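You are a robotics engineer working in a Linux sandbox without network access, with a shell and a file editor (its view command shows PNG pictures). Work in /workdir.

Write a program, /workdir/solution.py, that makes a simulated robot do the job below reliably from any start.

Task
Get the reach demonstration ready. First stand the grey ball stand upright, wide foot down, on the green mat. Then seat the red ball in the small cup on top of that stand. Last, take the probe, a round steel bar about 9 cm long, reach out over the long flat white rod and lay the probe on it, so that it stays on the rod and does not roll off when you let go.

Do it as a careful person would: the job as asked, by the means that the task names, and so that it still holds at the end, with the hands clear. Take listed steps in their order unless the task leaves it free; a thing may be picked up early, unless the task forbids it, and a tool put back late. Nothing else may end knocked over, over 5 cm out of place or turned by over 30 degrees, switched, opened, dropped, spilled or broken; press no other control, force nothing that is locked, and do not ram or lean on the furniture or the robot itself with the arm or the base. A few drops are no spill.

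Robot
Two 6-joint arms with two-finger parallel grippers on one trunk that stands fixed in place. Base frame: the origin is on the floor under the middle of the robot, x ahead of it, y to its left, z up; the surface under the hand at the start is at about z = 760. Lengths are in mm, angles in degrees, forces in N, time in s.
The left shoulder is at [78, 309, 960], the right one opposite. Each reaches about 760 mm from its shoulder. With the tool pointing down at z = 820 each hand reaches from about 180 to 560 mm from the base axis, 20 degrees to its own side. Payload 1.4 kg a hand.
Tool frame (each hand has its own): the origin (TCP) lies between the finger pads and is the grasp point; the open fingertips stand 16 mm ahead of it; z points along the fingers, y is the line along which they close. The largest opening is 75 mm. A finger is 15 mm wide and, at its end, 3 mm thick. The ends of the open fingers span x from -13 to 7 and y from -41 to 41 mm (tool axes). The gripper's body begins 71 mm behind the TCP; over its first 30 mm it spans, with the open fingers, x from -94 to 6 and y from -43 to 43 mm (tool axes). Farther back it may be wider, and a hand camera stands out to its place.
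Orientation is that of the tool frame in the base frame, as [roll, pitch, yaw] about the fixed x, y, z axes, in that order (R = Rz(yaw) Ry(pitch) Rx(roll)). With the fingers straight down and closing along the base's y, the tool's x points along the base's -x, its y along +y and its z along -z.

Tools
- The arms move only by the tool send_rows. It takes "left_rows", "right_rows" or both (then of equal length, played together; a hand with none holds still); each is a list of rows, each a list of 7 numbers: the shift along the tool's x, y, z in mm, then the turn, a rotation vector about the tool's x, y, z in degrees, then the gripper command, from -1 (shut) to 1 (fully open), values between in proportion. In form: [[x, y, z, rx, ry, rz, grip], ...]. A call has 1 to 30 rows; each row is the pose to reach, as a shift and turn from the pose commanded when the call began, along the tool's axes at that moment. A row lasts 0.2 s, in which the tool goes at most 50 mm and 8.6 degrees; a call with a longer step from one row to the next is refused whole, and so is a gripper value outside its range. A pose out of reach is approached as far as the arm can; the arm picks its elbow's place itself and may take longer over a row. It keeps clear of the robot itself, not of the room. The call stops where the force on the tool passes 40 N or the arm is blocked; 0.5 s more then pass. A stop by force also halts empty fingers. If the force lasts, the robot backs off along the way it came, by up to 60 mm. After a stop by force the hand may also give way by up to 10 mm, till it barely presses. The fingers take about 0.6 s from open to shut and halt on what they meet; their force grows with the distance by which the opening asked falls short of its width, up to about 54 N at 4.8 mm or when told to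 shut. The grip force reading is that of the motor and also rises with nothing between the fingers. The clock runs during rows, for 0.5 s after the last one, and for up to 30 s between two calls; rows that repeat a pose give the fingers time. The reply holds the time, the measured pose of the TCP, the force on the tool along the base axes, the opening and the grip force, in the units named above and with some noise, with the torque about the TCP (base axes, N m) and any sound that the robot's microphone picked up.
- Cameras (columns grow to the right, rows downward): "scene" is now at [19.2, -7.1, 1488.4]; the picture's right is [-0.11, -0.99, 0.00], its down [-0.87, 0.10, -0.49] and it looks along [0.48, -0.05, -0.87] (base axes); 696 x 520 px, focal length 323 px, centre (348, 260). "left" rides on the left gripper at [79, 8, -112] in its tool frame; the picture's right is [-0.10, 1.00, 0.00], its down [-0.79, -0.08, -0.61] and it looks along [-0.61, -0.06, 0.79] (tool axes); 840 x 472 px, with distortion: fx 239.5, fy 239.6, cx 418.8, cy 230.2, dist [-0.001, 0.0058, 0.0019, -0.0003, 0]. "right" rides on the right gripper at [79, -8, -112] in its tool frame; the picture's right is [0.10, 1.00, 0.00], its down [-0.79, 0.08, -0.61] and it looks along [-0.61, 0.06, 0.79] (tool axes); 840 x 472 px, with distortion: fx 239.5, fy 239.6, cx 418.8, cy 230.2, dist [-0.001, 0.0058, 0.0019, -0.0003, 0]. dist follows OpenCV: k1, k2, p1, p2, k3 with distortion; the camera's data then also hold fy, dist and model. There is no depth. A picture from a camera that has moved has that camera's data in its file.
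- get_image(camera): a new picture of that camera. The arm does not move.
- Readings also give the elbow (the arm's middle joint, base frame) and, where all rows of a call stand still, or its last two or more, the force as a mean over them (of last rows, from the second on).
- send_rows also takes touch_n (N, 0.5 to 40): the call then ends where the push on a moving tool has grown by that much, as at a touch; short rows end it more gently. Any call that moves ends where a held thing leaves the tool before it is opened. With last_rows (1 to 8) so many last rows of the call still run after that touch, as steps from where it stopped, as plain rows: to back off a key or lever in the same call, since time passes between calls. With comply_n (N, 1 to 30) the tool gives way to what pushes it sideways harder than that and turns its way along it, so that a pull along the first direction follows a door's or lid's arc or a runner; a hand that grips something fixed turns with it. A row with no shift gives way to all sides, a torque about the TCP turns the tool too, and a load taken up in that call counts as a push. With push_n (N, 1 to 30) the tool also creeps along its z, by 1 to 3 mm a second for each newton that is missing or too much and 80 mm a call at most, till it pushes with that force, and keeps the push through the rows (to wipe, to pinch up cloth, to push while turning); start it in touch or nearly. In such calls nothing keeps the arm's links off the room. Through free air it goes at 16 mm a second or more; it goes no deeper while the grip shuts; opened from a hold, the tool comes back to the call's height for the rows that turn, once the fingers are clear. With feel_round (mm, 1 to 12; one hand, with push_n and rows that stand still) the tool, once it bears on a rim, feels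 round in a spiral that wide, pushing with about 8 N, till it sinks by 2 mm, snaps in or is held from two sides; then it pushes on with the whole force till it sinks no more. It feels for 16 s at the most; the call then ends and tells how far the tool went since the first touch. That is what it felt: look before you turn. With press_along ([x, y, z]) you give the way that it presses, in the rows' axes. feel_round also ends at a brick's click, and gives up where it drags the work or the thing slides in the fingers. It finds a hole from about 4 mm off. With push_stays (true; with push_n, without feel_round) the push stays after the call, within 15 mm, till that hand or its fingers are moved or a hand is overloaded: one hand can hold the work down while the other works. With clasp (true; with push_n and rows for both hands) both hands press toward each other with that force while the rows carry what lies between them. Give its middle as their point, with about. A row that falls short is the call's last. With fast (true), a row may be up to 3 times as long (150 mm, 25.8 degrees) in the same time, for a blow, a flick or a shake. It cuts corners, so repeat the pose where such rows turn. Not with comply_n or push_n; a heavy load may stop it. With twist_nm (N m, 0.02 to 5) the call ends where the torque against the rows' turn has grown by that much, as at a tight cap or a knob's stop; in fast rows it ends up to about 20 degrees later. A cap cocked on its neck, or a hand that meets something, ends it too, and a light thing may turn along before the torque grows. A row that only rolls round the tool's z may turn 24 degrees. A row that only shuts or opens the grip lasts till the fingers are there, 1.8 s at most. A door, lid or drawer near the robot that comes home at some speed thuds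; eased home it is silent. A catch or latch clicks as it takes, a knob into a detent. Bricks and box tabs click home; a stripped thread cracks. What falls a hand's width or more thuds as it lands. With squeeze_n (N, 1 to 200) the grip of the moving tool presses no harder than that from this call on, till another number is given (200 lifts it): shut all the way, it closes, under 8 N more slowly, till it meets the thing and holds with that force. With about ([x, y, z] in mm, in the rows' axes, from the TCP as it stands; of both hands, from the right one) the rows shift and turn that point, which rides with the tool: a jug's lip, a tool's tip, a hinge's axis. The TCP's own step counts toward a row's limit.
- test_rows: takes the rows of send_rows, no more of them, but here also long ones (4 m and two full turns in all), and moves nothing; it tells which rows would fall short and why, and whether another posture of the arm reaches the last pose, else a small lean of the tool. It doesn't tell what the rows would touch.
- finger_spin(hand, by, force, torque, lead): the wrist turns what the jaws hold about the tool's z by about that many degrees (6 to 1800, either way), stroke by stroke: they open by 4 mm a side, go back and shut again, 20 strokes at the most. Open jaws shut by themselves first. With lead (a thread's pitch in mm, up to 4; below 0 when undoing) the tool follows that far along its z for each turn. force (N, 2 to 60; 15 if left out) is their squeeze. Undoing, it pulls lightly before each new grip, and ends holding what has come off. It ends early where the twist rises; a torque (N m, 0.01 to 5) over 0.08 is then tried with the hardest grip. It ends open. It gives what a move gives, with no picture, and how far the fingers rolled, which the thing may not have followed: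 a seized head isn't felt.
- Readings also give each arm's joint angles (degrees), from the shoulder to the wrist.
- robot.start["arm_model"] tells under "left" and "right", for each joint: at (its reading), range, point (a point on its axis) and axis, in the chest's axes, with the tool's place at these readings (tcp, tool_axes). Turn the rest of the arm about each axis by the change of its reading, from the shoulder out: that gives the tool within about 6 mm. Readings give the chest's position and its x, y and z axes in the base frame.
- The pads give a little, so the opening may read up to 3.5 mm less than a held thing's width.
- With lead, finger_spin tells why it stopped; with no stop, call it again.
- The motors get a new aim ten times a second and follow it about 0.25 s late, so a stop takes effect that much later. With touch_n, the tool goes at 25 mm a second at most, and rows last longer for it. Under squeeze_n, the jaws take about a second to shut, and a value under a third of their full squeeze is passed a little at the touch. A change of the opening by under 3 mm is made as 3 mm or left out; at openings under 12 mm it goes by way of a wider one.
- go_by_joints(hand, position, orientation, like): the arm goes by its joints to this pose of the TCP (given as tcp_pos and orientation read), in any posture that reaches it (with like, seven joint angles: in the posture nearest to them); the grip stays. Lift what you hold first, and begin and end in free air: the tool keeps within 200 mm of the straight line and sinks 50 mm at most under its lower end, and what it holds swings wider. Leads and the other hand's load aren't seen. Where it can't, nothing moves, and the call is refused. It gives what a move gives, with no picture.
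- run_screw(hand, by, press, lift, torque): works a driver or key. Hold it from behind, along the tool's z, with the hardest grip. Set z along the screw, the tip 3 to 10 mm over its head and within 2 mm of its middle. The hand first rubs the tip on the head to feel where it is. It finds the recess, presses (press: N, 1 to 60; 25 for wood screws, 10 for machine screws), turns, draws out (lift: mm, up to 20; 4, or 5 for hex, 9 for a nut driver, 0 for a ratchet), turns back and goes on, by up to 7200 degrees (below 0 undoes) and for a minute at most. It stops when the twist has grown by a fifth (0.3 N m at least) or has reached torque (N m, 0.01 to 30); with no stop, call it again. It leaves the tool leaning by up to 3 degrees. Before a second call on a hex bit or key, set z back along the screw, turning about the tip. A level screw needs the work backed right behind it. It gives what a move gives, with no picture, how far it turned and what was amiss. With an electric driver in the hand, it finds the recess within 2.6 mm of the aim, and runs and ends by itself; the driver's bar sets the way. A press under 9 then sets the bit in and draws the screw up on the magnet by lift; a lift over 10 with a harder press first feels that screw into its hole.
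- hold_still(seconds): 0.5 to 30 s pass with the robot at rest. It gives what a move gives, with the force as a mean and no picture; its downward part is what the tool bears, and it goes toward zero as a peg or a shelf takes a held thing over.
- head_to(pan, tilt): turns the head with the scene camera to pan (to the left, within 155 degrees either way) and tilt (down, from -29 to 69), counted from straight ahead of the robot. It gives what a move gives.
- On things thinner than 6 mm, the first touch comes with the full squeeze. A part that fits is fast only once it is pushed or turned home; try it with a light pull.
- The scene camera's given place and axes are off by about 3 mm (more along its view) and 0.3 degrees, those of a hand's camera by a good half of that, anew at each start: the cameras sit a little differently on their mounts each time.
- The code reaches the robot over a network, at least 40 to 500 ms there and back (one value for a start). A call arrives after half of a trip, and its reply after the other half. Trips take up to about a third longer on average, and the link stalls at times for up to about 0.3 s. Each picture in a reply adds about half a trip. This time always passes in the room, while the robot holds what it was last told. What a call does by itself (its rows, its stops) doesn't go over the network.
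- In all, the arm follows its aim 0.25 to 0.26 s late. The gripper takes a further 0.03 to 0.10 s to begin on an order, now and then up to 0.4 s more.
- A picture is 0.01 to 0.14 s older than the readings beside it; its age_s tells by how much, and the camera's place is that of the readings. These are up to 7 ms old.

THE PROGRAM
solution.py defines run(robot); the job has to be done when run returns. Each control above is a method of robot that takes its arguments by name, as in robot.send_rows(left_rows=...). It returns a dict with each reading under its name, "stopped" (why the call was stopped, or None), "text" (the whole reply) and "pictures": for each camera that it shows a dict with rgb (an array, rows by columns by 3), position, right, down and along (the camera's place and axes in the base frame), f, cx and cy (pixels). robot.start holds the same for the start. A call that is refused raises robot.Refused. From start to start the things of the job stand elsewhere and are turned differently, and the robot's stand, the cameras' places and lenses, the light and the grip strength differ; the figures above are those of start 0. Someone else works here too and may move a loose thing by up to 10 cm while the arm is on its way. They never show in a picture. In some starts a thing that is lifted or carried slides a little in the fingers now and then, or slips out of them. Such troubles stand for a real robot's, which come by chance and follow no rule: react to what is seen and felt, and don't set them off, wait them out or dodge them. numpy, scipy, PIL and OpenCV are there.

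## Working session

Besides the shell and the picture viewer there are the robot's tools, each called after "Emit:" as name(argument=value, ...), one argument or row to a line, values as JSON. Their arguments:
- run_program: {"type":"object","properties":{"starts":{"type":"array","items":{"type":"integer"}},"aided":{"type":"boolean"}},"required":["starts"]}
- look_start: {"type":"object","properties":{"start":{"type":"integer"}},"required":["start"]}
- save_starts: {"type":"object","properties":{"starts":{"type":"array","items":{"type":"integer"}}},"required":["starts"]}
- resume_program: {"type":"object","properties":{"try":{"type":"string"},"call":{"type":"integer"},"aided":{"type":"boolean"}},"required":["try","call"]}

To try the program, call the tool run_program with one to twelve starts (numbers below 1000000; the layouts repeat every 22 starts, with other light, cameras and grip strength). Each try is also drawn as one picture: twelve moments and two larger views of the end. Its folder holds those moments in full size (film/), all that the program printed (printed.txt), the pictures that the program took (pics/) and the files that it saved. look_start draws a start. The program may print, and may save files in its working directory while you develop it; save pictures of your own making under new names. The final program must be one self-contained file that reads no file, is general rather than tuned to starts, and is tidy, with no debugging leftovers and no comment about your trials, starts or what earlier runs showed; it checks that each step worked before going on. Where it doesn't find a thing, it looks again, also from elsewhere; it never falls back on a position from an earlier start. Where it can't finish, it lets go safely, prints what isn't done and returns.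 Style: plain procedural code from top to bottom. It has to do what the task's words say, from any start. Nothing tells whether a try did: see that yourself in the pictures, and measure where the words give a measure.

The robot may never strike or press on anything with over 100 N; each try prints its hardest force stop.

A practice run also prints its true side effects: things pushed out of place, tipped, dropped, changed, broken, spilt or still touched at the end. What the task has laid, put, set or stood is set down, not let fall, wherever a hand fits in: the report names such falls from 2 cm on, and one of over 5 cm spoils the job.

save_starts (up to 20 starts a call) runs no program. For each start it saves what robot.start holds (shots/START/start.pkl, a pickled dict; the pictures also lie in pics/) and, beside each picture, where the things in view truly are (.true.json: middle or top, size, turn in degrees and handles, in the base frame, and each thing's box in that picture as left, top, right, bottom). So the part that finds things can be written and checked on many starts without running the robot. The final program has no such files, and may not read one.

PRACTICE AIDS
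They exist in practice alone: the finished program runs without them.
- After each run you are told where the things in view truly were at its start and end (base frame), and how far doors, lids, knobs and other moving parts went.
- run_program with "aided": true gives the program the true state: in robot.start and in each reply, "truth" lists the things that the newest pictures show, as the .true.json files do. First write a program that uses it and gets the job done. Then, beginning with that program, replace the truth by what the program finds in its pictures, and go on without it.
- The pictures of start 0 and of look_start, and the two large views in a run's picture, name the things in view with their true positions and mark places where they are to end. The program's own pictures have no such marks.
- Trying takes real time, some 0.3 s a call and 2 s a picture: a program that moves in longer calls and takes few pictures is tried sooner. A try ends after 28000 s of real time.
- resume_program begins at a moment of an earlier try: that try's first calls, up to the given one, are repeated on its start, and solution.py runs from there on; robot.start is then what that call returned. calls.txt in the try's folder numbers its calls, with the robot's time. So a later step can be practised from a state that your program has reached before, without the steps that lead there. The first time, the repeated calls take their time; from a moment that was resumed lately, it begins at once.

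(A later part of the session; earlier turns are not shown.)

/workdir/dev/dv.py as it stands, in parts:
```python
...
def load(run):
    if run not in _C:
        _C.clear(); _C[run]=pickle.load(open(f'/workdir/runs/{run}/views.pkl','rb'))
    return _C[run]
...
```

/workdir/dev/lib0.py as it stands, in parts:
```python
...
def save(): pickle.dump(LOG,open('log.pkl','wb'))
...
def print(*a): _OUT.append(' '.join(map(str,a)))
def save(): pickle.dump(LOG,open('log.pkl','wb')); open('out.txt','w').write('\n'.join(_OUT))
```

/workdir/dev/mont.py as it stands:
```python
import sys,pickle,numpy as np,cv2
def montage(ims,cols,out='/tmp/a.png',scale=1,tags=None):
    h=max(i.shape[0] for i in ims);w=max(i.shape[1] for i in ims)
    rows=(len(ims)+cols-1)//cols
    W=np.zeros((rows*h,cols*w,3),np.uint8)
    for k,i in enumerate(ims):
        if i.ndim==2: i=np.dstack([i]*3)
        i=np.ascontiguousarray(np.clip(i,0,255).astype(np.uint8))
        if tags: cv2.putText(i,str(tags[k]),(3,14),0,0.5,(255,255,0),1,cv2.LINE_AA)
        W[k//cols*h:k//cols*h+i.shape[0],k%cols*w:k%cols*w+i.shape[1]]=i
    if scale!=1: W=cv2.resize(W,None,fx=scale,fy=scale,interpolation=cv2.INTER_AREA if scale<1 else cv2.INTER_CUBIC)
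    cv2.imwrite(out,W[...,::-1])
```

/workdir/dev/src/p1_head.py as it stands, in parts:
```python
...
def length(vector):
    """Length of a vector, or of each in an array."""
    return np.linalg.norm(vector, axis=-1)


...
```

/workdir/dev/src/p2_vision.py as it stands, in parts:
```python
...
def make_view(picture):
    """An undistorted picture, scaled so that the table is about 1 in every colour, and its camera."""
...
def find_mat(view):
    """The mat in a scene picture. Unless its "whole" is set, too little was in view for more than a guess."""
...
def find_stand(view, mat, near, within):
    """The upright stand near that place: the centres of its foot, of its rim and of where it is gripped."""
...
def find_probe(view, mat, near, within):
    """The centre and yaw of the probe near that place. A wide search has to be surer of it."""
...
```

Emit:
run_program(
  starts=[112,113,114,115,116,117,118,119,120,121,122,123],
)

```text
start 112: the program ran to its end; ended at 246 s after 176 calls; force stops 0; side effects: none; picture: runs/023_start112/film.png
truly, at the start (base frame, mm): grey ball stand middle [439.0, 100.0, 793.0], turned -90.0 degrees; green grid mat middle [686.0, -40.0, 761.0], turned -90.0 degrees; red ball middle [591.0, 70.0, 775.0], turned -172.0 degrees; ball stand cup top [437.0, 100.0, 819.0], turned -90.0 degrees; steel probe middle [658.0, -302.0, 768.0], turned 60.0 degrees; white rod middle [307.0, -132.0, 764.0], turned -100.0 degrees; blue cube middle [570.0, 550.0, 775.0], turned -79.0 degrees; yellow cube middle [590.0, 605.0, 775.0], turned -88.0 degrees; red cube middle [570.0, 660.0, 775.0], turned -97.0 degrees; yellow wiping cloth middle [297.0, 818.0, 761.0], its own corners [[166.0, 935.0, 761.0],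 [178.0, 696.0, 762.0], [420.0, 706.0, 761.0], [408.0, 945.0, 761.0]], 100% lying open; yellow ball middle [653.0, 430.0, 777.0], turned -90.0 degrees; black ball tray middle [650.0, 430.0, 771.0], turned -86.0 degrees; esc key middle [457.0, -499.0, 793.0], slid to -0.0 (shut 0.0, open 3.0); paper letter x middle [548.0, 187.0, 762.0], turned -90.0 degrees; grave key middle [437.0, -509.0, 791.0], slid to -0.0 (shut 0.0, open 3.0); media web key middle [485.0, -490.0, 793.0], slid to -0.0 (shut 0.0, open 1.0)
truly, at the end (base frame, mm): grey ball stand middle [523.0, -37.0, 794.0], turned -91.0 degrees; green grid mat middle [686.0, -40.0, 761.0], turned -90.0 degrees; red ball middle [523.0, -37.0, 834.0], turned 174.0 degrees; ball stand cup top [523.0, -37.0, 820.0], turned -91.0 degrees; steel probe middle [313.0, -92.0, 770.0], turned 80.0 degrees; white rod middle [307.0, -132.0, 764.0], turned -100.0 degrees; ctrl key middle [371.0, -547.0, 785.0], slid to -0.0 (shut 0.0, open 3.0); fn key middle [383.0, -571.0, 785.0], slid to -0.0 (shut 0.0, open 3.0); shift key middle [392.0, -545.0, 787.0], slid to -0.0 (shut 0.0, open 3.0); caps key middle [406.0, -532.0, 788.0], slid to -0.0 (shut 0.0, open 3.0); alt key middle [394.0, -592.0, 785.0], slid to -0.0 (shut 0.0, open 3.0); letter z key middle [405.0, -573.0, 787.0], slid to -0.0 (shut 0.0, open 3.0); letter a key middle [418.0, -556.0, 788.0], slid to -0.0 (shut 0.0, open 3.0); tab key middle [422.0, -522.0, 790.0], slid to -0.0 (shut 0.0, open 3.0); letter x key middle [414.0, -590.0, 787.0], slid to -0.0 (shut 0.0, open 3.0); letter s key middle [427.0, -573.0, 788.0], slid to -0.0 (shut 0.0, open 3.0)
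truly, parts that move: esc key slides from 0 (shut) to 3 (open) mm: -0 at the start, -0 to -0 on the way, -0 at the end; grave key slides from 0 (shut) to 3 (open) mm: -0 at the start, -0 to -0 on the way, -0 at the end; media web key slides from 0 (shut) to 1 (open) mm: -0 at the start, -0 to -0 on the way, -0 at the end; tab key slides from 0 (shut) to 3 (open) mm: -0 at the start, -0 to -0 on the way, -0 at the end; caps key slides from 0 (shut) to 3 (open) mm: -0 at the start, -0 to -0 on the way, -0 at the end; ctrl key slides from 0 (shut) to 3 (open) mm: -0 at the start, -0 to -0 on the way, -0 at the end; fn key slides from 0 (shut) to 3 (open) mm: -0 at the start, -0 to -0 on the way, -0 at the end; shift key slides from 0 (shut) to 3 (open) mm: -0 at the start, -0 to -0 on the way, -0 at the end
Done: stand on the mat, ball in the cup, probe on the rod

start 113: the program ran to its end; ended at 197 s after 142 calls; force stops 0; side effects: none; picture: runs/023_start113/film.png
truly, at the start (base frame, mm): grey ball stand middle [439.0, 150.0, 793.0], turned -90.0 degrees; green grid mat middle [686.0, 10.0, 761.0], turned -90.0 degrees; red ball middle [566.0, -56.0, 775.0], turned -89.0 degrees; ball stand cup top [437.0, 150.0, 819.0], turned -90.0 degrees; steel probe middle [495.0, -187.0, 768.0], turned -161.0 degrees; white rod middle [264.0, -149.0, 764.0], turned -85.0 degrees; blue cube middle [570.0, 600.0, 775.0], turned -79.0 degrees; paper letter x middle [548.0, 237.0, 762.0], turned -90.0 degrees; yellow cube middle [590.0, 655.0, 775.0], turned -88.0 degrees; yellow ball middle [653.0, 480.0, 777.0], turned -90.0 degrees; black ball tray middle [650.0, 480.0, 771.0], turned -86.0 degrees; blue ball middle [661.0, 440.0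, 777.0], turned -90.0 degrees; red cube middle [570.0, 710.0, 775.0], turned -97.0 degrees
truly, at the end (base frame, mm): grey ball stand middle [508.0, 57.0, 794.0], turned -90.0 degrees; green grid mat middle [686.0, 10.0, 761.0], turned -90.0 degrees; red ball middle [508.0, 57.0, 834.0], turned -88.0 degrees; ball stand cup top [508.0, 57.0, 820.0], turned -90.0 degrees; steel probe middle [261.0, -149.0, 770.0], turned -85.0 degrees; white rod middle [264.0, -149.0, 764.0], turned -85.0 degrees; ctrl key middle [371.0, -497.0, 785.0], slid to -0.0 (shut 0.0, open 3.0); fn key middle [383.0, -521.0, 785.0], slid to -0.0 (shut 0.0, open 3.0); shift key middle [392.0, -495.0, 787.0], slid to -0.0 (shut 0.0, open 3.0); alt key middle [394.0, -542.0, 785.0], slid to -0.0 (shut 0.0, open 3.0); letter z key middle [405.0, -523.0, 787.0], slid to -0.0 (shut 0.0, open 3.0); caps key middle [406.0, -482.0, 788.0], slid to -0.0 (shut 0.0, open 3.0); letter x key middle [414.0, -540.0, 787.0], slid to -0.0 (shut 0.0, open 3.0); letter a key middle [418.0, -506.0, 788.0], slid to -0.0 (shut 0.0, open 3.0); tab key middle [422.0, -472.0, 790.0], slid to -0.0 (shut 0.0, open 3.0); letter s key middle [427.0, -523.0, 788.0], slid to -0.0 (shut 0.0, open 3.0)
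truly, parts that move: ctrl key slides from 0 (shut) to 3 (open) mm: -0 at the start, -0 to -0 on the way, -0 at the end; fn key slides from 0 (shut) to 3 (open) mm: -0 at the start, -0 to -0 on the way, -0 at the end; shift key slides from 0 (shut) to 3 (open) mm: -0 at the start, -0 to -0 on the way, -0 at the end; alt key slides from 0 (shut) to 3 (open) mm: -0 at the start, -0 to -0 on the way, -0 at the end; letter z key slides from 0 (shut) to 3 (open) mm: -0 at the start, -0 to -0 on the way, -0 at the end; caps key slides from 0 (shut) to 3 (open) mm: -0 at the start, -0 to -0 on the way, -0 at the end; letter x key slides from 0 (shut) to 3 (open) mm: -0 at the start, -0 to -0 on the way, -0 at the end; letter a key slides from 0 (shut) to 3 (open) mm: -0 at the start, -0 to -0 on the way, -0 at the end
Done: stand on the mat, ball in the cup, probe on the rod

start 114: the program ran to its end; ended at 305 s after 183 calls; force stops 0; side effects: none; picture: runs/023_start114/film.png
truly, at the start (base frame, mm): grey ball stand middle [389.0, 150.0, 793.0], turned -90.0 degrees; green grid mat middle [636.0, 10.0, 761.0], turned -90.0 degrees; red ball middle [444.0, -5.0, 775.0], turned 84.0 degrees; ball stand cup top [387.0, 150.0, 819.0], turned -90.0 degrees; steel probe middle [572.0, -315.0, 768.0], turned 168.0 degrees; white rod middle [235.0, -3.0, 764.0], turned -104.0 degrees; blue cube middle [520.0, 600.0, 775.0], turned -79.0 degrees; paper letter x middle [498.0, 237.0, 762.0], turned -90.0 degrees; yellow cube middle [540.0, 655.0, 775.0], turned -88.0 degrees; yellow ball middle [603.0, 480.0, 777.0], turned -90.0 degrees; black ball tray middle [600.0, 480.0, 771.0], turned -86.0 degrees; blue ball middle [611.0, 440.0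, 777.0], turned -90.0 degrees; red cube middle [520.0, 710.0, 775.0], turned -97.0 degrees; esc key middle [407.0, -449.0, 793.0], slid to -0.0 (shut 0.0, open 3.0); grave key middle [387.0, -459.0, 791.0], slid to -0.0 (shut 0.0, open 3.0); media web key middle [435.0, -440.0, 793.0], slid to -0.0 (shut 0.0, open 1.0)
truly, at the end (base frame, mm): grey ball stand middle [502.0, 107.0, 794.0], turned -78.0 degrees; green grid mat middle [636.0, 10.0, 761.0], turned -90.0 degrees; red ball middle [502.0, 107.0, 834.0], turned 89.0 degrees; ball stand cup top [502.0, 107.0, 820.0], turned -78.0 degrees; steel probe middle [239.0, 38.0, 770.0], turned -104.0 degrees; white rod middle [234.0, -3.0, 764.0], turned -103.0 degrees; ctrl key middle [321.0, -497.0, 785.0], slid to -0.0 (shut 0.0, open 3.0); fn key middle [333.0, -521.0, 785.0], slid to -0.0 (shut 0.0, open 3.0); shift key middle [342.0, -495.0, 787.0], slid to -0.0 (shut 0.0, open 3.0); alt key middle [344.0, -542.0, 785.0], slid to -0.0 (shut 0.0, open 3.0); letter z key middle [355.0, -523.0, 787.0], slid to -0.0 (shut 0.0, open 3.0); caps key middle [356.0, -482.0, 788.0], slid to -0.0 (shut 0.0, open 3.0); letter x key middle [364.0, -540.0, 787.0], slid to -0.0 (shut 0.0, open 3.0); letter a key middle [368.0, -506.0, 788.0], slid to -0.0 (shut 0.0, open 3.0); tab key middle [372.0, -472.0, 790.0], slid to -0.0 (shut 0.0, open 3.0); letter s key middle [377.0, -523.0, 788.0], slid to -0.0 (shut 0.0, open 3.0)
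truly, parts that move: esc key slides from 0 (shut) to 3 (open) mm: -0 at the start, -0 to -0 on the way, -0 at the end; grave key slides from 0 (shut) to 3 (open) mm: -0 at the start, -0 to -0 on the way, -0 at the end; media web key slides from 0 (shut) to 1 (open) mm: -0 at the start, -0 to -0 on the way, -0 at the end; ctrl key slides from 0 (shut) to 3 (open) mm: -0 at the start, -0 to -0 on the way, -0 at the end; fn key slides from 0 (shut) to 3 (open) mm: -0 at the start, -0 to -0 on the way, -0 at the end; shift key slides from 0 (shut) to 3 (open) mm: -0 at the start, -0 to -0 on the way, -0 at the end; alt key slides from 0 (shut) to 3 (open) mm: -0 at the start, -0 to -0 on the way, -0 at the end; letter z key slides from 0 (shut) to 3 (open) mm: -0 at the start, -0 to -0 on the way, -0 at the end
Done: stand on the mat, ball in the cup, probe on the rod

start 115: the program ran to its end; ended at 301 s after 198 calls; force stops 0; side effects: none; picture: runs/023_start115/film.png
truly, at the start (base frame, mm): grey ball stand middle [389.0, 150.0, 793.0], turned -90.0 degrees; green grid mat middle [636.0, 10.0, 761.0], turned -90.0 degrees; red ball middle [510.0, -9.0, 775.0], turned 76.0 degrees; ball stand cup top [387.0, 150.0, 819.0], turned -90.0 degrees; steel probe middle [565.0, -261.0, 768.0], turned 125.0 degrees; white rod middle [293.0, -118.0, 764.0], turned 88.0 degrees; paper letter x middle [498.0, 237.0, 762.0], turned -90.0 degrees; esc key middle [407.0, -449.0, 793.0], slid to -0.0 (shut 0.0, open 3.0)
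truly, at the end (base frame, mm): grey ball stand middle [461.0, 105.0, 794.0], turned -69.0 degrees; green grid mat middle [636.0, 10.0, 761.0], turned -90.0 degrees; red ball middle [461.0, 105.0, 834.0], turned 60.0 degrees; ball stand cup top [461.0, 105.0, 820.0], turned -69.0 degrees; steel probe middle [289.0, -95.0, 770.0], turned -92.0 degrees; white rod middle [293.0, -118.0, 764.0], turned 88.0 degrees; ctrl key middle [321.0, -497.0, 785.0], slid to -0.0 (shut 0.0, open 3.0); fn key middle [333.0, -521.0, 785.0], slid to -0.0 (shut 0.0, open 3.0); shift key middle [342.0, -495.0, 787.0], slid to -0.0 (shut 0.0, open 3.0); alt key middle [344.0, -542.0, 785.0], slid to -0.0 (shut 0.0, open 3.0); letter z key middle [355.0, -523.0, 787.0], slid to -0.0 (shut 0.0, open 3.0); caps key middle [356.0, -482.0, 788.0], slid to -0.0 (shut 0.0, open 3.0); letter x key middle [364.0, -540.0, 787.0], slid to -0.0 (shut 0.0, open 3.0); letter a key middle [368.0, -506.0, 788.0], slid to -0.0 (shut 0.0, open 3.0); tab key middle [372.0, -472.0, 790.0], slid to -0.0 (shut 0.0, open 3.0); letter s key middle [377.0, -523.0, 788.0], slid to -0.0 (shut 0.0, open 3.0)
truly, parts that move: esc key slides from 0 (shut) to 3 (open) mm: -0 at the start, -0 to -0 on the way, -0 at the end; ctrl key slides from 0 (shut) to 3 (open) mm: -0 at the start, -0 to -0 on the way, -0 at the end; fn key slides from 0 (shut) to 3 (open) mm: -0 at the start, -0 to -0 on the way, -0 at the end; shift key slides from 0 (shut) to 3 (open) mm: -0 at the start, -0 to -0 on the way, -0 at the end; alt key slides from 0 (shut) to 3 (open) mm: -0 at the start, -0 to -0 on the way, -0 at the end; letter z key slides from 0 (shut) to 3 (open) mm: -0 at the start, -0 to -0 on the way, -0 at the end;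 caps key slides from 0 (shut) to 3 (open) mm: -0 at the start, -0 to -0 on the way, -0 at the end; letter x key slides from 0 (shut) to 3 (open) mm: -0 at the start, -0 to -0 on the way, -0 at the end
Done: stand on the mat, ball in the cup, probe on the rod

start 116: the program ran to its end; ended at 204 s after 150 calls; force stops 0; side effects: none; picture: runs/023_start116/film.png
truly, at the start (base frame, mm): grey ball stand middle [389.0, 150.0, 793.0], turned -90.0 degrees; green grid mat middle [636.0, 10.0, 761.0], turned -90.0 degrees; red ball middle [566.0, 70.0, 775.0], turned -64.0 degrees; ball stand cup top [387.0, 150.0, 819.0], turned -90.0 degrees; steel probe middle [600.0, -300.0, 768.0], turned 1.0 degrees; white rod middle [284.0, -86.0, 764.0], turned -87.0 degrees; paper letter x middle [498.0, 237.0, 762.0], turned -90.0 degrees; esc key middle [407.0, -449.0, 793.0], slid to -0.0 (shut 0.0, open 3.0); media web key middle [435.0, -440.0, 793.0], slid to -0.0 (shut 0.0, open 1.0); grave key middle [387.0, -459.0, 791.0], slid to -0.0 (shut 0.0, open 3.0); tab key middle [372.0, -472.0, 790.0], slid to -0.0 (shut 0.0, open 3.0); media mail key middle [443.0, -457.0, 793.0], slid to -0.0 (shut 0.0, open 1.0); caps key middle [356.0, -482.0, 788.0], slid to -0.0 (shut 0.0, open 3.0); one key middle [396.0, -476.0, 791.0], slid to -0.0 (shut 0.0, open 3.0); shift key middle [342.0, -495.0, 787.0], slid to -0.0 (shut 0.0, open 3.0); ctrl key middle [321.0, -497.0, 785.0], slid to -0.0 (shut 0.0, open 3.0)
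truly, at the end (base frame, mm): grey ball stand middle [468.0, -22.0, 794.0], turned -94.0 degrees; green grid mat middle [636.0, 10.0, 761.0], turned -90.0 degrees; red ball middle [468.0, -22.0, 834.0], turned -67.0 degrees; ball stand cup top [468.0, -22.0, 820.0], turned -94.0 degrees; steel probe middle [282.0, -86.0, 770.0], turned 94.0 degrees; white rod middle [282.0, -84.0, 764.0], turned -87.0 degrees; ctrl key middle [321.0, -497.0, 785.0], slid to -0.0 (shut 0.0, open 3.0); fn key middle [333.0, -521.0, 785.0], slid to -0.0 (shut 0.0, open 3.0); shift key middle [342.0, -495.0, 787.0], slid to -0.0 (shut 0.0, open 3.0); alt key middle [344.0, -542.0, 785.0], slid to -0.0 (shut 0.0, open 3.0); caps key middle [356.0, -482.0, 788.0], slid to -0.0 (shut 0.0, open 3.0); letter z key middle [355.0, -523.0, 787.0], slid to -0.0 (shut 0.0, open 3.0); letter a key middle [368.0, -506.0, 788.0], slid to -0.0 (shut 0.0, open 3.0); letter x key middle [364.0, -540.0, 787.0], slid to -0.0 (shut 0.0, open 3.0); tab key middle [372.0, -472.0, 790.0], slid to -0.0 (shut 0.0, open 3.0); letter s key middle [377.0, -523.0, 788.0], slid to -0.0 (shut 0.0, open 3.0)
truly, parts that move: esc key slides from 0 (shut) to 3 (open) mm: -0 at the start, -0 to -0 on the way, -0 at the end; media web key slides from 0 (shut) to 1 (open) mm: -0 at the start, -0 to -0 on the way, -0 at the end; grave key slides from 0 (shut) to 3 (open) mm: -0 at the start, -0 to -0 on the way, -0 at the end; tab key slides from 0 (shut) to 3 (open) mm: -0 at the start, -0 to -0 on the way, -0 at the end; media mail key slides from 0 (shut) to 1 (open) mm: -0 at the start, -0 to -0 on the way, -0 at the end; caps key slides from 0 (shut) to 3 (open) mm: -0 at the start, -0 to -0 on the way, -0 at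 the end; one key slides from 0 (shut) to 3 (open) mm: -0 at the start, -0 to -0 on the way, -0 at the end; shift key slides from 0 (shut) to 3 (open) mm: -0 at the start, -0 to -0 on the way, -0 at the end
Done: stand on the mat, ball in the cup, probe on the rod

start 117: the program ran to its end; ended at 276 s after 160 calls; force stops 0; side effects: none; picture: runs/023_start117/film.png
truly, at the start (base frame, mm): grey ball stand middle [439.0, 300.0, 793.0], turned -90.0 degrees; green grid mat middle [686.0, 160.0, 761.0], turned -90.0 degrees; red ball middle [606.0, 274.0, 775.0], turned -133.0 degrees; ball stand cup top [437.0, 300.0, 819.0], turned -90.0 degrees; steel probe middle [534.0, -49.0, 768.0], turned 116.0 degrees; white rod middle [352.0, 118.0, 764.0], turned 93.0 degrees; grave key middle [437.0, -309.0, 791.0], slid to -0.0 (shut 0.0, open 3.0); esc key middle [457.0, -299.0, 793.0], slid to -0.0 (shut 0.0, open 3.0); tab key middle [422.0, -322.0, 790.0], slid to -0.0 (shut 0.0, open 3.0); caps key middle [406.0, -332.0, 788.0], slid to -0.0 (shut 0.0, open 3.0); media web key middle [485.0, -290.0, 793.0], slid to -0.0 (shut 0.0, open 1.0); ctrl key middle [371.0, -347.0, 785.0], slid to -0.0 (shut 0.0, open 3.0); shift key middle [392.0, -345.0, 787.0], slid to -0.0 (shut 0.0, open 3.0); one key middle [446.0, -326.0, 791.0], slid to -0.0 (shut 0.0, open 3.0); paper letter x middle [548.0, 387.0, 762.0], turned -90.0 degrees; letter q key middle [433.0, -343.0, 790.0], slid to -0.0 (shut 0.0, open 3.0)
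truly, at the end (base frame, mm): grey ball stand middle [507.0, 153.0, 794.0], turned -108.0 degrees; green grid mat middle [686.0, 160.0, 761.0], turned -90.0 degrees; red ball middle [507.0, 153.0, 834.0], turned -147.0 degrees; ball stand cup top [507.0, 153.0, 820.0], turned -108.0 degrees; steel probe middle [353.0, 52.0, 770.0], turned 93.0 degrees; white rod middle [352.0, 118.0, 764.0], turned 93.0 degrees; alt key middle [394.0, -392.0, 785.0], slid to -0.0 (shut 0.0, open 3.0); fn key middle [383.0, -371.0, 785.0], slid to -0.0 (shut 0.0, open 3.0); ctrl key middle [371.0, -347.0, 785.0], slid to -0.0 (shut 0.0, open 3.0); space key middle [429.0, -462.0, 785.0], slid to -0.0 (shut 0.0, open 3.0); letter x key middle [414.0, -390.0, 787.0], slid to -0.0 (shut 0.0, open 3.0); letter z key middle [405.0, -373.0, 787.0], slid to -0.0 (shut 0.0, open 3.0); letter c key middle [423.0, -407.0, 787.0], slid to -0.0 (shut 0.0, open 3.0); letter v key middle [431.0, -424.0, 787.0], slid to -0.0 (shut 0.0, open 3.0); shift key middle [392.0, -345.0, 787.0], slid to -0.0 (shut 0.0, open 3.0); letter b key middle [440.0, -441.0, 787.0], slid to -0.0 (shut 0.0, open 3.0)
truly, parts that move: grave key slides from 0 (shut) to 3 (open) mm: -0 at the start, -0 to -0 on the way, -0 at the end; esc key slides from 0 (shut) to 3 (open) mm: -0 at the start, -0 to -0 on the way, -0 at the end; tab key slides from 0 (shut) to 3 (open) mm: -0 at the start, -0 to -0 on the way, -0 at the end; caps key slides from 0 (shut) to 3 (open) mm: -0 at the start, -0 to -0 on the way, -0 at the end; media web key slides from 0 (shut) to 1 (open) mm: -0 at the start, -0 to -0 on the way, -0 at the end; ctrl key slides from 0 (shut) to 3 (open) mm: -0 at the start, -0 to -0 on the way, -0 at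 the end; shift key slides from 0 (shut) to 3 (open) mm: -0 at the start, -0 to -0 on the way, -0 at the end; one key slides from 0 (shut) to 3 (open) mm: -0 at the start, -0 to -0 on the way, -0 at the end
Done: stand on the mat, ball in the cup, probe on the rod

start 118: the program ran to its end; ended at 223 s after 146 calls; force stops 0; side effects: none; picture: runs/023_start118/film.png
truly, at the start (base frame, mm): grey ball stand middle [389.0, 300.0, 793.0], turned -90.0 degrees; green grid mat middle [636.0, 160.0, 761.0], turned -90.0 degrees; red ball middle [451.0, 226.0, 775.0], turned 36.0 degrees; ball stand cup top [387.0, 300.0, 819.0], turned -90.0 degrees; steel probe middle [556.0, -83.0, 768.0], turned 109.0 degrees; white rod middle [303.0, 133.0, 764.0], turned 84.0 degrees; esc key middle [407.0, -299.0, 793.0], slid to -0.0 (shut 0.0, open 3.0); grave key middle [387.0, -309.0, 791.0], slid to -0.0 (shut 0.0, open 3.0); media web key middle [435.0, -290.0, 793.0], slid to -0.0 (shut 0.0, open 1.0); tab key middle [372.0, -322.0, 790.0], slid to -0.0 (shut 0.0, open 3.0); caps key middle [356.0, -332.0, 788.0], slid to -0.0 (shut 0.0, open 3.0); one key middle [396.0, -326.0, 791.0], slid to -0.0 (shut 0.0, open 3.0); media mail key middle [443.0, -307.0, 793.0], slid to -0.0 (shut 0.0, open 1.0); ctrl key middle [321.0, -347.0, 785.0], slid to -0.0 (shut 0.0, open 3.0); shift key middle [342.0, -345.0, 787.0], slid to -0.0 (shut 0.0, open 3.0); letter q key middle [383.0, -343.0, 790.0], slid to -0.0 (shut 0.0, open 3.0)
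truly, at the end (base frame, mm): grey ball stand middle [566.0, 253.0, 794.0], turned -91.0 degrees; green grid mat middle [636.0, 160.0, 761.0], turned -90.0 degrees; red ball middle [566.0, 253.0, 834.0], turned 39.0 degrees; ball stand cup top [566.0, 253.0, 820.0], turned -91.0 degrees; steel probe middle [300.0, 101.0, 770.0], turned 85.0 degrees; white rod middle [304.0, 133.0, 764.0], turned 85.0 degrees; alt key middle [344.0, -392.0, 785.0], slid to -0.0 (shut 0.0, open 3.0); fn key middle [333.0, -371.0, 785.0], slid to -0.0 (shut 0.0, open 3.0); space key middle [379.0, -462.0, 785.0], slid to -0.0 (shut 0.0, open 3.0); ctrl key middle [321.0, -347.0, 785.0], slid to -0.0 (shut 0.0, open 3.0); letter x key middle [364.0, -390.0, 787.0], slid to -0.0 (shut 0.0, open 3.0); letter c key middle [373.0, -407.0, 787.0], slid to -0.0 (shut 0.0, open 3.0); letter z key middle [355.0, -373.0, 787.0], slid to -0.0 (shut 0.0, open 3.0); letter v key middle [381.0, -424.0, 787.0], slid to -0.0 (shut 0.0, open 3.0); letter b key middle [390.0, -441.0, 787.0], slid to -0.0 (shut 0.0, open 3.0); shift key middle [342.0, -345.0, 787.0], slid to -0.0 (shut 0.0, open 3.0)
truly, parts that move: esc key slides from 0 (shut) to 3 (open) mm: -0 at the start, -0 to -0 on the way, -0 at the end; grave key slides from 0 (shut) to 3 (open) mm: -0 at the start, -0 to -0 on the way, -0 at the end; media web key slides from 0 (shut) to 1 (open) mm: -0 at the start, -0 to -0 on the way, -0 at the end; tab key slides from 0 (shut) to 3 (open) mm: -0 at the start, -0 to -0 on the way, -0 at the end; caps key slides from 0 (shut) to 3 (open) mm: -0 at the start, -0 to -0 on the way, -0 at the end; one key slides from 0 (shut) to 3 (open) mm: -0 at the start, -0 to -0 on the way, -0 at the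 end; media mail key slides from 0 (shut) to 1 (open) mm: -0 at the start, -0 to -0 on the way, -0 at the end; ctrl key slides from 0 (shut) to 3 (open) mm: -0 at the start, -0 to -0 on the way, -0 at the end
Done: stand on the mat, ball in the cup, probe on the rod

start 119: the program ran to its end; ended at 337 s after 206 calls; force stops 0; side effects: none; picture: runs/023_start119/film.png
truly, at the start (base frame, mm): grey ball stand middle [387.0, 49.0, 793.0], turned 179.0 degrees; green grid mat middle [636.0, -40.0, 761.0], turned -90.0 degrees; red ball middle [571.0, -19.0, 775.0], turned 123.0 degrees; ball stand cup top [385.0, 49.0, 819.0], turned 179.0 degrees; steel probe middle [598.0, -273.0, 768.0], turned -150.0 degrees; white rod middle [271.0, -202.0, 764.0], turned -98.0 degrees; blue cube middle [520.0, 550.0, 775.0], turned -79.0 degrees; yellow cube middle [540.0, 605.0, 775.0], turned -88.0 degrees; yellow ball middle [603.0, 430.0, 777.0], turned -90.0 degrees; black ball tray middle [600.0, 430.0, 771.0], turned -86.0 degrees; red cube middle [520.0, 660.0, 775.0], turned -97.0 degrees; blue ball middle [611.0, 390.0, 777.0], turned -90.0 degrees; paper letter x middle [498.0, 187.0, 762.0], turned -90.0 degrees; esc key middle [407.0, -499.0, 793.0], slid to -0.0 (shut 0.0, open 3.0); media web key middle [435.0, -490.0, 793.0], slid to -0.0 (shut 0.0, open 1.0); grave key middle [387.0, -509.0, 791.0], slid to -0.0 (shut 0.0, open 3.0)
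truly, at the end (base frame, mm): grey ball stand middle [459.0, 56.0, 794.0], turned 161.0 degrees; green grid mat middle [636.0, -40.0, 761.0], turned -90.0 degrees; red ball middle [459.0, 56.0, 834.0], turned 139.0 degrees; ball stand cup top [459.0, 56.0, 820.0], turned 161.0 degrees; steel probe middle [280.0, -114.0, 770.0], turned -98.0 degrees; white rod middle [270.0, -202.0, 764.0], turned -98.0 degrees; ctrl key middle [321.0, -547.0, 785.0], slid to -0.0 (shut 0.0, open 3.0); fn key middle [333.0, -571.0, 785.0], slid to -0.0 (shut 0.0, open 3.0); shift key middle [342.0, -545.0, 787.0], slid to -0.0 (shut 0.0, open 3.0); caps key middle [356.0, -532.0, 788.0], slid to -0.0 (shut 0.0, open 3.0); alt key middle [344.0, -592.0, 785.0], slid to -0.0 (shut 0.0, open 3.0); letter z key middle [355.0, -573.0, 787.0], slid to -0.0 (shut 0.0, open 3.0); letter a key middle [368.0, -556.0, 788.0], slid to -0.0 (shut 0.0, open 3.0); tab key middle [372.0, -522.0, 790.0], slid to -0.0 (shut 0.0, open 3.0); letter x key middle [364.0, -590.0, 787.0], slid to -0.0 (shut 0.0, open 3.0); letter s key middle [377.0, -573.0, 788.0], slid to -0.0 (shut 0.0, open 3.0)
truly, parts that move: esc key slides from 0 (shut) to 3 (open) mm: -0 at the start, -0 to -0 on the way, -0 at the end; media web key slides from 0 (shut) to 1 (open) mm: -0 at the start, -0 to -0 on the way, -0 at the end; grave key slides from 0 (shut) to 3 (open) mm: -0 at the start, -0 to -0 on the way, -0 at the end; tab key slides from 0 (shut) to 3 (open) mm: -0 at the start, -0 to -0 on the way, -0 at the end; media mail key slides from 0 (shut) to 1 (open) mm: -0 at the start, -0 to -0 on the way, -0 at the end; ctrl key slides from 0 (shut) to 3 (open) mm: -0 at the start, -0 to -0 on the way, -0 at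 the end; fn key slides from 0 (shut) to 3 (open) mm: -0 at the start, -0 to -0 on the way, -0 at the end; shift key slides from 0 (shut) to 3 (open) mm: -0 at the start, -0 to -0 on the way, -0 at the end
Done: stand on the mat, ball in the cup, probe on the rod

start 120: the program ran to its end; ended at 212 s after 163 calls; force stops 0; side effects: none; picture: runs/023_start120/film.png
truly, at the start (base frame, mm): grey ball stand middle [389.0, 200.0, 793.0], turned -90.0 degrees; green grid mat middle [636.0, 60.0, 761.0], turned -90.0 degrees; red ball middle [547.0, 8.0, 775.0], turned 127.0 degrees; ball stand cup top [387.0, 200.0, 819.0], turned -90.0 degrees; steel probe middle [488.0, -207.0, 768.0], turned 156.0 degrees; white rod middle [292.0, -39.0, 764.0], turned 96.0 degrees; paper letter x middle [498.0, 287.0, 762.0], turned -90.0 degrees; esc key middle [407.0, -399.0, 793.0], slid to -0.0 (shut 0.0, open 3.0); grave key middle [387.0, -409.0, 791.0], slid to -0.0 (shut 0.0, open 3.0); black notched shim middle [672.0, 99.0, 764.0], turned -90.0 degrees; media web key middle [435.0, -390.0, 793.0], slid to -0.0 (shut 0.0, open 1.0); tab key middle [372.0, -422.0, 790.0], slid to -0.0 (shut 0.0, open 3.0); caps key middle [356.0, -432.0, 788.0], slid to -0.0 (shut 0.0, open 3.0); one key middle [396.0, -426.0, 791.0], slid to -0.0 (shut 0.0, open 3.0); ctrl key middle [321.0, -447.0, 785.0], slid to -0.0 (shut 0.0, open 3.0); shift key middle [342.0, -445.0, 787.0], slid to -0.0 (shut 0.0, open 3.0)
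truly, at the end (base frame, mm): grey ball stand middle [528.0, 152.0, 794.0], turned -90.0 degrees; green grid mat middle [636.0, 60.0, 761.0], turned -90.0 degrees; red ball middle [528.0, 152.0, 834.0], turned 130.0 degrees; ball stand cup top [528.0, 152.0, 820.0], turned -90.0 degrees; steel probe middle [286.0, -40.0, 770.0], turned -84.0 degrees; white rod middle [290.0, -40.0, 764.0], turned 96.0 degrees; ctrl key middle [321.0, -447.0, 785.0], slid to -0.0 (shut 0.0, open 3.0); fn key middle [333.0, -471.0, 785.0], slid to -0.0 (shut 0.0, open 3.0); alt key middle [344.0, -492.0, 785.0], slid to -0.0 (shut 0.0, open 3.0); shift key middle [342.0, -445.0, 787.0], slid to -0.0 (shut 0.0, open 3.0); letter z key middle [355.0, -473.0, 787.0], slid to -0.0 (shut 0.0, open 3.0); letter x key middle [364.0, -490.0, 787.0], slid to -0.0 (shut 0.0, open 3.0); caps key middle [356.0, -432.0, 788.0], slid to -0.0 (shut 0.0, open 3.0); letter c key middle [373.0, -507.0, 787.0], slid to -0.0 (shut 0.0, open 3.0); letter a key middle [368.0, -456.0, 788.0], slid to -0.0 (shut 0.0, open 3.0); letter s key middle [377.0, -473.0, 788.0], slid to -0.0 (shut 0.0, open 3.0)
truly, parts that move: esc key slides from 0 (shut) to 3 (open) mm: -0 at the start, -0 to -0 on the way, -0 at the end; grave key slides from 0 (shut) to 3 (open) mm: -0 at the start, -0 to -0 on the way, -0 at the end; media web key slides from 0 (shut) to 1 (open) mm: -0 at the start, -0 to -0 on the way, -0 at the end; tab key slides from 0 (shut) to 3 (open) mm: -0 at the start, -0 to -0 on the way, -0 at the end; caps key slides from 0 (shut) to 3 (open) mm: -0 at the start, -0 to -0 on the way, -0 at the end; one key slides from 0 (shut) to 3 (open) mm: -0 at the start, -0 to -0 on the way, -0 at the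 end; ctrl key slides from 0 (shut) to 3 (open) mm: -0 at the start, -0 to -0 on the way, -0 at the end; shift key slides from 0 (shut) to 3 (open) mm: -0 at the start, -0 to -0 on the way, -0 at the end
Done: stand on the mat, ball in the cup, probe on the rod

start 121: the program ran to its end; ended at 258 s after 192 calls; force stops 0; side effects: none; picture: runs/023_start121/film.png
truly, at the start (base frame, mm): grey ball stand middle [389.0, 200.0, 793.0], turned -90.0 degrees; green grid mat middle [636.0, 60.0, 761.0], turned -90.0 degrees; red ball middle [575.0, 126.0, 775.0], turned -98.0 degrees; ball stand cup top [387.0, 200.0, 819.0], turned -90.0 degrees; steel probe middle [585.0, -193.0, 768.0], turned -170.0 degrees; white rod middle [348.0, -106.0, 764.0], turned -95.0 degrees; paper letter x middle [498.0, 287.0, 762.0], turned -90.0 degrees; esc key middle [407.0, -399.0, 793.0], slid to -0.0 (shut 0.0, open 3.0); grave key middle [387.0, -409.0, 791.0], slid to -0.0 (shut 0.0, open 3.0); black notched shim middle [672.0, 99.0, 764.0], turned -90.0 degrees; media web key middle [435.0, -390.0, 793.0], slid to -0.0 (shut 0.0, open 1.0); tab key middle [372.0, -422.0, 790.0], slid to -0.0 (shut 0.0, open 3.0); caps key middle [356.0, -432.0, 788.0], slid to -0.0 (shut 0.0, open 3.0); one key middle [396.0, -426.0, 791.0], slid to -0.0 (shut 0.0, open 3.0); media mail key middle [443.0, -407.0, 793.0], slid to -0.0 (shut 0.0, open 1.0); ctrl key middle [321.0, -447.0, 785.0], slid to -0.0 (shut 0.0, open 3.0)
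truly, at the end (base frame, mm): grey ball stand middle [459.0, 32.0, 794.0], turned -81.0 degrees; green grid mat middle [636.0, 60.0, 761.0], turned -90.0 degrees; red ball middle [459.0, 32.0, 834.0], turned -112.0 degrees; ball stand cup top [459.0, 32.0, 820.0], turned -81.0 degrees; steel probe middle [346.0, -113.0, 770.0], turned -95.0 degrees; white rod middle [348.0, -106.0, 764.0], turned -95.0 degrees; ctrl key middle [321.0, -447.0, 785.0], slid to -0.0 (shut 0.0, open 3.0); fn key middle [333.0, -471.0, 785.0], slid to -0.0 (shut 0.0, open 3.0); alt key middle [344.0, -492.0, 785.0], slid to -0.0 (shut 0.0, open 3.0); shift key middle [342.0, -445.0, 787.0], slid to -0.0 (shut 0.0, open 3.0); letter z key middle [355.0, -473.0, 787.0], slid to -0.0 (shut 0.0, open 3.0); letter x key middle [364.0, -490.0, 787.0], slid to -0.0 (shut 0.0, open 3.0); caps key middle [356.0, -432.0, 788.0], slid to -0.0 (shut 0.0, open 3.0); letter a key middle [368.0, -456.0, 788.0], slid to -0.0 (shut 0.0, open 3.0); letter c key middle [373.0, -507.0, 787.0], slid to -0.0 (shut 0.0, open 3.0); letter s key middle [377.0, -473.0, 788.0], slid to -0.0 (shut 0.0, open 3.0)
truly, parts that move: esc key slides from 0 (shut) to 3 (open) mm: -0 at the start, -0 to -0 on the way, -0 at the end; grave key slides from 0 (shut) to 3 (open) mm: -0 at the start, -0 to -0 on the way, -0 at the end; media web key slides from 0 (shut) to 1 (open) mm: -0 at the start, -0 to -0 on the way, -0 at the end; tab key slides from 0 (shut) to 3 (open) mm: -0 at the start, -0 to -0 on the way, -0 at the end; caps key slides from 0 (shut) to 3 (open) mm: -0 at the start, -0 to -0 on the way, -0 at the end; one key slides from 0 (shut) to 3 (open) mm: -0 at the start, -0 to -0 on the way, -0 at the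 end; media mail key slides from 0 (shut) to 1 (open) mm: -0 at the start, -0 to -0 on the way, -0 at the end; ctrl key slides from 0 (shut) to 3 (open) mm: -0 at the start, -0 to -0 on the way, -0 at the end
Done: stand on the mat, ball in the cup, probe on the rod

start 122: the program ran to its end; ended at 246 s after 161 calls; force stops 0; side effects: none; picture: runs/023_start122/film.png
truly, at the start (base frame, mm): grey ball stand middle [389.0, 150.0, 793.0], turned -90.0 degrees; green grid mat middle [636.0, 10.0, 761.0], turned -90.0 degrees; red ball middle [465.0, -57.0, 775.0], turned 30.0 degrees; ball stand cup top [387.0, 150.0, 819.0], turned -90.0 degrees; steel probe middle [509.0, -212.0, 768.0], turned 170.0 degrees; white rod middle [270.0, -76.0, 764.0], turned 106.0 degrees; paper letter x middle [498.0, 237.0, 762.0], turned -90.0 degrees; black notched shim middle [672.0, 49.0, 764.0], turned -90.0 degrees
truly, at the end (base frame, mm): grey ball stand middle [470.0, 103.0, 794.0], turned -90.0 degrees; green grid mat middle [636.0, 10.0, 761.0], turned -90.0 degrees; red ball middle [470.0, 103.0, 834.0], turned 43.0 degrees; ball stand cup top [470.0, 103.0, 820.0], turned -90.0 degrees; steel probe middle [263.0, -90.0, 770.0], turned -74.0 degrees; white rod middle [269.0, -76.0, 764.0], turned 106.0 degrees; ctrl key middle [321.0, -497.0, 785.0], slid to -0.0 (shut 0.0, open 3.0); fn key middle [333.0, -521.0, 785.0], slid to -0.0 (shut 0.0, open 3.0); shift key middle [342.0, -495.0, 787.0], slid to -0.0 (shut 0.0, open 3.0); alt key middle [344.0, -542.0, 785.0], slid to -0.0 (shut 0.0, open 3.0); letter z key middle [355.0, -523.0, 787.0], slid to -0.0 (shut 0.0, open 3.0); caps key middle [356.0, -482.0, 788.0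], slid to -0.0 (shut 0.0, open 3.0); letter x key middle [364.0, -540.0, 787.0], slid to -0.0 (shut 0.0, open 3.0); letter a key middle [368.0, -506.0, 788.0], slid to -0.0 (shut 0.0, open 3.0); tab key middle [372.0, -472.0, 790.0], slid to -0.0 (shut 0.0, open 3.0); letter s key middle [377.0, -523.0, 788.0], slid to -0.0 (shut 0.0, open 3.0)
truly, parts that move: ctrl key slides from 0 (shut) to 3 (open) mm: -0 at the start, -0 to -0 on the way, -0 at the end; fn key slides from 0 (shut) to 3 (open) mm: -0 at the start, -0 to -0 on the way, -0 at the end; shift key slides from 0 (shut) to 3 (open) mm: -0 at the start, -0 to -0 on the way, -0 at the end; alt key slides from 0 (shut) to 3 (open) mm: -0 at the start, -0 to -0 on the way, -0 at the end; letter z key slides from 0 (shut) to 3 (open) mm: -0 at the start, -0 to -0 on the way, -0 at the end; caps key slides from 0 (shut) to 3 (open) mm: -0 at the start, -0 to -0 on the way, -0 at the end; letter x key slides from 0 (shut) to 3 (open) mm: -0 at the start, -0 to -0 on the way, -0 at the end; letter a key slides from 0 (shut) to 3 (open) mm: -0 at the start, -0 to -0 on the way, -0 at the end
Done: stand on the mat, ball in the cup, probe on the rod

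start 123: the program ran to its end; ended at 215 s after 157 calls; force stops 0; side effects: none; picture: runs/023_start123/film.png
truly, at the start (base frame, mm): grey ball stand middle [439.0, 200.0, 793.0], turned -90.0 degrees; green grid mat middle [686.0, 60.0, 761.0], turned -90.0 degrees; red ball middle [613.0, 148.0, 775.0], turned -119.0 degrees; ball stand cup top [437.0, 200.0, 819.0], turned -90.0 degrees; steel probe middle [422.0, -298.0, 768.0], turned 147.0 degrees; white rod middle [295.0, 19.0, 764.0], turned 91.0 degrees; esc key middle [457.0, -399.0, 793.0], slid to -0.0 (shut 0.0, open 3.0); grave key middle [437.0, -409.0, 791.0], slid to -0.0 (shut 0.0, open 3.0); media web key middle [485.0, -390.0, 793.0], slid to -0.0 (shut 0.0, open 1.0); tab key middle [422.0, -422.0, 790.0], slid to -0.0 (shut 0.0, open 3.0); caps key middle [406.0, -432.0, 788.0], slid to -0.0 (shut 0.0, open 3.0); one key middle [446.0, -426.0, 791.0], slid to -0.0 (shut 0.0, open 3.0); ctrl key middle [371.0, -447.0, 785.0], slid to -0.0 (shut 0.0, open 3.0); shift key middle [392.0, -445.0, 787.0], slid to -0.0 (shut 0.0, open 3.0); media mail key middle [493.0, -407.0, 793.0], slid to -0.0 (shut 0.0, open 1.0); letter q key middle [433.0, -443.0, 790.0], slid to -0.0 (shut 0.0, open 3.0)
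truly, at the end (base frame, mm): grey ball stand middle [508.0, 44.0, 794.0], turned -90.0 degrees; green grid mat middle [686.0, 60.0, 761.0], turned -90.0 degrees; red ball middle [508.0, 44.0, 834.0], turned -136.0 degrees; ball stand cup top [508.0, 44.0, 820.0], turned -90.0 degrees; steel probe middle [296.0, 11.0, 770.0], turned -89.0 degrees; white rod middle [295.0, 19.0, 764.0], turned 91.0 degrees; ctrl key middle [371.0, -447.0, 785.0], slid to -0.0 (shut 0.0, open 3.0); fn key middle [383.0, -471.0, 785.0], slid to -0.0 (shut 0.0, open 3.0); alt key middle [394.0, -492.0, 785.0], slid to -0.0 (shut 0.0, open 3.0); shift key middle [392.0, -445.0, 787.0], slid to -0.0 (shut 0.0, open 3.0); letter z key middle [405.0, -473.0, 787.0], slid to -0.0 (shut 0.0, open 3.0); caps key middle [406.0, -432.0, 788.0], slid to -0.0 (shut 0.0, open 3.0); letter x key middle [414.0, -490.0, 787.0], slid to -0.0 (shut 0.0, open 3.0); letter a key middle [418.0, -456.0, 788.0], slid to -0.0 (shut 0.0, open 3.0); letter c key middle [423.0, -507.0, 787.0], slid to -0.0 (shut 0.0, open 3.0); letter s key middle [427.0, -473.0, 788.0], slid to -0.0 (shut 0.0, open 3.0)
truly, parts that move: esc key slides from 0 (shut) to 3 (open) mm: -0 at the start, -0 to -0 on the way, -0 at the end; grave key slides from 0 (shut) to 3 (open) mm: -0 at the start, -0 to -0 on the way, -0 at the end; media web key slides from 0 (shut) to 1 (open) mm: -0 at the start, -0 to -0 on the way, -0 at the end; tab key slides from 0 (shut) to 3 (open) mm: -0 at the start, -0 to -0 on the way, -0 at the end; caps key slides from 0 (shut) to 3 (open) mm: -0 at the start, -0 to -0 on the way, -0 at the end; one key slides from 0 (shut) to 3 (open) mm: -0 at the start, -0 to -0 on the way, -0 at the end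; ctrl key slides from 0 (shut) to 3 (open) mm: -0 at the start, -0 to -0 on the way, -0 at the end; shift key slides from 0 (shut) to 3 (open) mm: -0 at the start, -0 to -0 on the way, -0 at the end
Done: stand on the mat, ball in the cup, probe on the rod
```

```bash
cd /workdir; cmp solution.py dev/final_022.py && echo same; python - <<'E'
import glob,os,re
for d in sorted(glob.glob('runs/02[23]_*')):
    P=sorted(os.path.basename(p)[:-4] for p in glob.glob(d+'/pics/*.png'))
    P=[p for p in P if not p.startswith('000')]
    seq=''.join({'scene':'|','left':'l','right':'r'}[p.split('_')[1]] for p in P)
    C=[l.split() for l in open(d+'/calls.txt')]
    s=''.join({'head_to':'H','get_image':'i','go_by_joints':'j','send_rows':'.'}.get(c[3],'?') for c in C)
    parts=s.split('H')[3:]
    print(d[-3:],seq.count('|')-2,seq, [len(p) for p in parts])
E
awk '{print NF}' runs/02[23]_*/calls.txt | sort | uniq -c
```

```text
same
100 5 ||llllllrrrrrrr|l|llll|lllll|rrrr| [9, 20, 31, 34, 1]
101 4 ||lllllllllllrrrrrrrr|llll|lllll|rrrr| [24, 33, 34, 1]
102 5 ||llllllllllllrrrrr|llll|llllll|rr|rrrr| [23, 29, 12, 32, 1]
103 5 ||lllllllllllrrrrr|ll|llll|llllll|rrrr| [11, 24, 31, 38, 1]
104 4 ||lllllllrrrrrr|llll|rrrrrrr|rrrr| [26, 40, 34, 1]
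105 4 ||lllllllllllrrrrrrrrr|llll|llllll|llll| [22, 27, 33, 1]
106 5 ||lllllllllllrrrrrrrr|llllll|llllll|rr|rrrr| [30, 31, 22, 32, 1]
107 4 ||llllllllrrrrr|llll|lllll|llll| [21, 28, 33, 1]
108 4 ||llllllllllllllllrrrrrrrrr|llll|lllll|rrrr| [27, 30, 36, 1]
109 4 ||lllllllrrrrrrrrrrrr|llll|lllll|rrrr| [24, 33, 34, 1]
110 5 ||llllllrrrrrrrr|r|llll|rrrrr|rrrr| [9, 24, 26, 32, 1]
111 5 ||llllllllllllrrrrrrrrrr|lllll|lllll|rr|rrrr| [24, 30, 12, 33, 1]
112 5 ||llllllllllllrrrrrr|r|rrrr|llllll|rrrr| [9, 21, 41, 35, 1]
113 4 ||llllllrrrrrrrr|llll|rrrrrr|rrrr| [21, 30, 34, 1]
114 5 ||llllllllllllrrrrrr|ll|llll|llllll|rrrr| [11, 23, 39, 40, 1]
115 6 ||llllllllllllrrrrrrr|ll|llll|llllllll|rr|rrrr| [11, 21, 41, 22, 29, 1]
116 4 ||llllllrrrrrrr|llll|llllll|rrrr| [29, 32, 35, 1]
117 4 ||llllllllllllllllrrrrr|llll|lllll|rrrr| [19, 30, 33, 1]
118 4 ||llllllllrrrrr|llll|llllll|rrrr| [24, 31, 37, 1]
119 6 ||llllllllllllllllrrrrrrrrrrr|l|llll|lllll|rr|rrrr| [9, 23, 28, 12, 36, 1]
120 4 ||llllllllllllrrrrrrr|lllll|lllllll|rrrr| [26, 32, 33, 1]
121 5 ||llllllllllllllllrrrrrrrrrrr|l|llll|llllll|rrrr| [9, 21, 30, 35, 1]
122 4 ||llllllrrrrrrrrrrr|llll|rrrrr|rrrr| [24, 37, 34, 1]
123 4 ||lllllllllllrrrrrrrr|llll|lllll|rrrr| [24, 27, 34, 1]
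   3988 4
```

```bash
cd /workdir; python - <<'E'
import glob,os
from PIL import Image, ImageDraw
rows=[]
for s,run in (('106','022'),('115','023')):
    P=sorted(p for p in glob.glob(f'runs/{run}_start{s}/pics/*.png') if not os.path.basename(p).startswith('000'))
    idx=[i for i,p in enumerate(P) if 'scene' in p]
    a,b,c=idx[-3:]
    ims=[Image.open(P[a]).crop((220,130,540,370)),Image.open(P[b-1]).crop((260,110,580,350)),Image.open(P[b]).crop((220,130,540,370)),Image.open(P[c]).crop((220,130,540,370))]
    rows.append(ims)
W=Image.new('RGB',(1280,480))
for r,ims in enumerate(rows):
    for k,im in enumerate(ims): W.paste(im,(320*k,240*r))
W.save('/tmp/a.png')
E
cd dev; python - <<'E'
from dv import *
from PIL import Image
def V(p):
    j=json.load(open(p[:-4]+'.json')); j['rgb']=np.array(Image.open(p).convert('RGB')); return make_view(j)
for s,k,name in ((100,0,'stand'),(103,0,'stand'),(110,0,'stand'),(112,0,'stand'),(114,0,'stand'),(115,0,'stand'),(119,0,'stand'),(121,0,'stand'),(102,2,'probe'),(111,2,'probe'),(119,3,'probe'),(106,2,'probe'),(115,3,'probe')):
    P=[p for p in sorted(glob.glob(f'/workdir/runs/02[23]_start{s}/pics/*scene.png')) if '/000' not in p][2:]
    out=[]
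    for p in P[k:k+2]:
        v=V(p); mat=find_mat(v); mid=mat['centre']*[.75,.75,1]
        t=find_stand(v,mat,mid,350) if name=='stand' else find_probe(v,mat,mid,450)
        out.append(t['centre'][:2])
    print(s,name,out[0],out[1],round(length(out[1]-out[0])))
E
```

```text
100 stand [386.2 148.1] [342.5 218.5] 83
103 stand [384.1 301.4] [356.2 357.7] 63
110 stand [439.  103.9] [435.1 175.1] 71
112 stand [437.8 100.7] [357.6 155.8] 97
114 stand [390.8 148.5] [350.9 118.3] 50
115 stand [387.1 153.4] [378.7 210. ] 57
119 stand [385.3  46.7] [309.5  90.6] 88
121 stand [391.2 202.2] [387.2 291.5] 89
102 probe [ 415.  -180.8] [ 335.9 -191.8] 80
111 probe [ 446.8 -174.4] [ 515.1 -216.9] 80
119 probe [ 595.9 -274.8] [ 595.9 -274.8] 0
106 probe [ 631.5 -247.6] [ 567.4 -202.9] 78
115 probe [ 564.5 -259.7] [ 522.3 -230. ] 52
```

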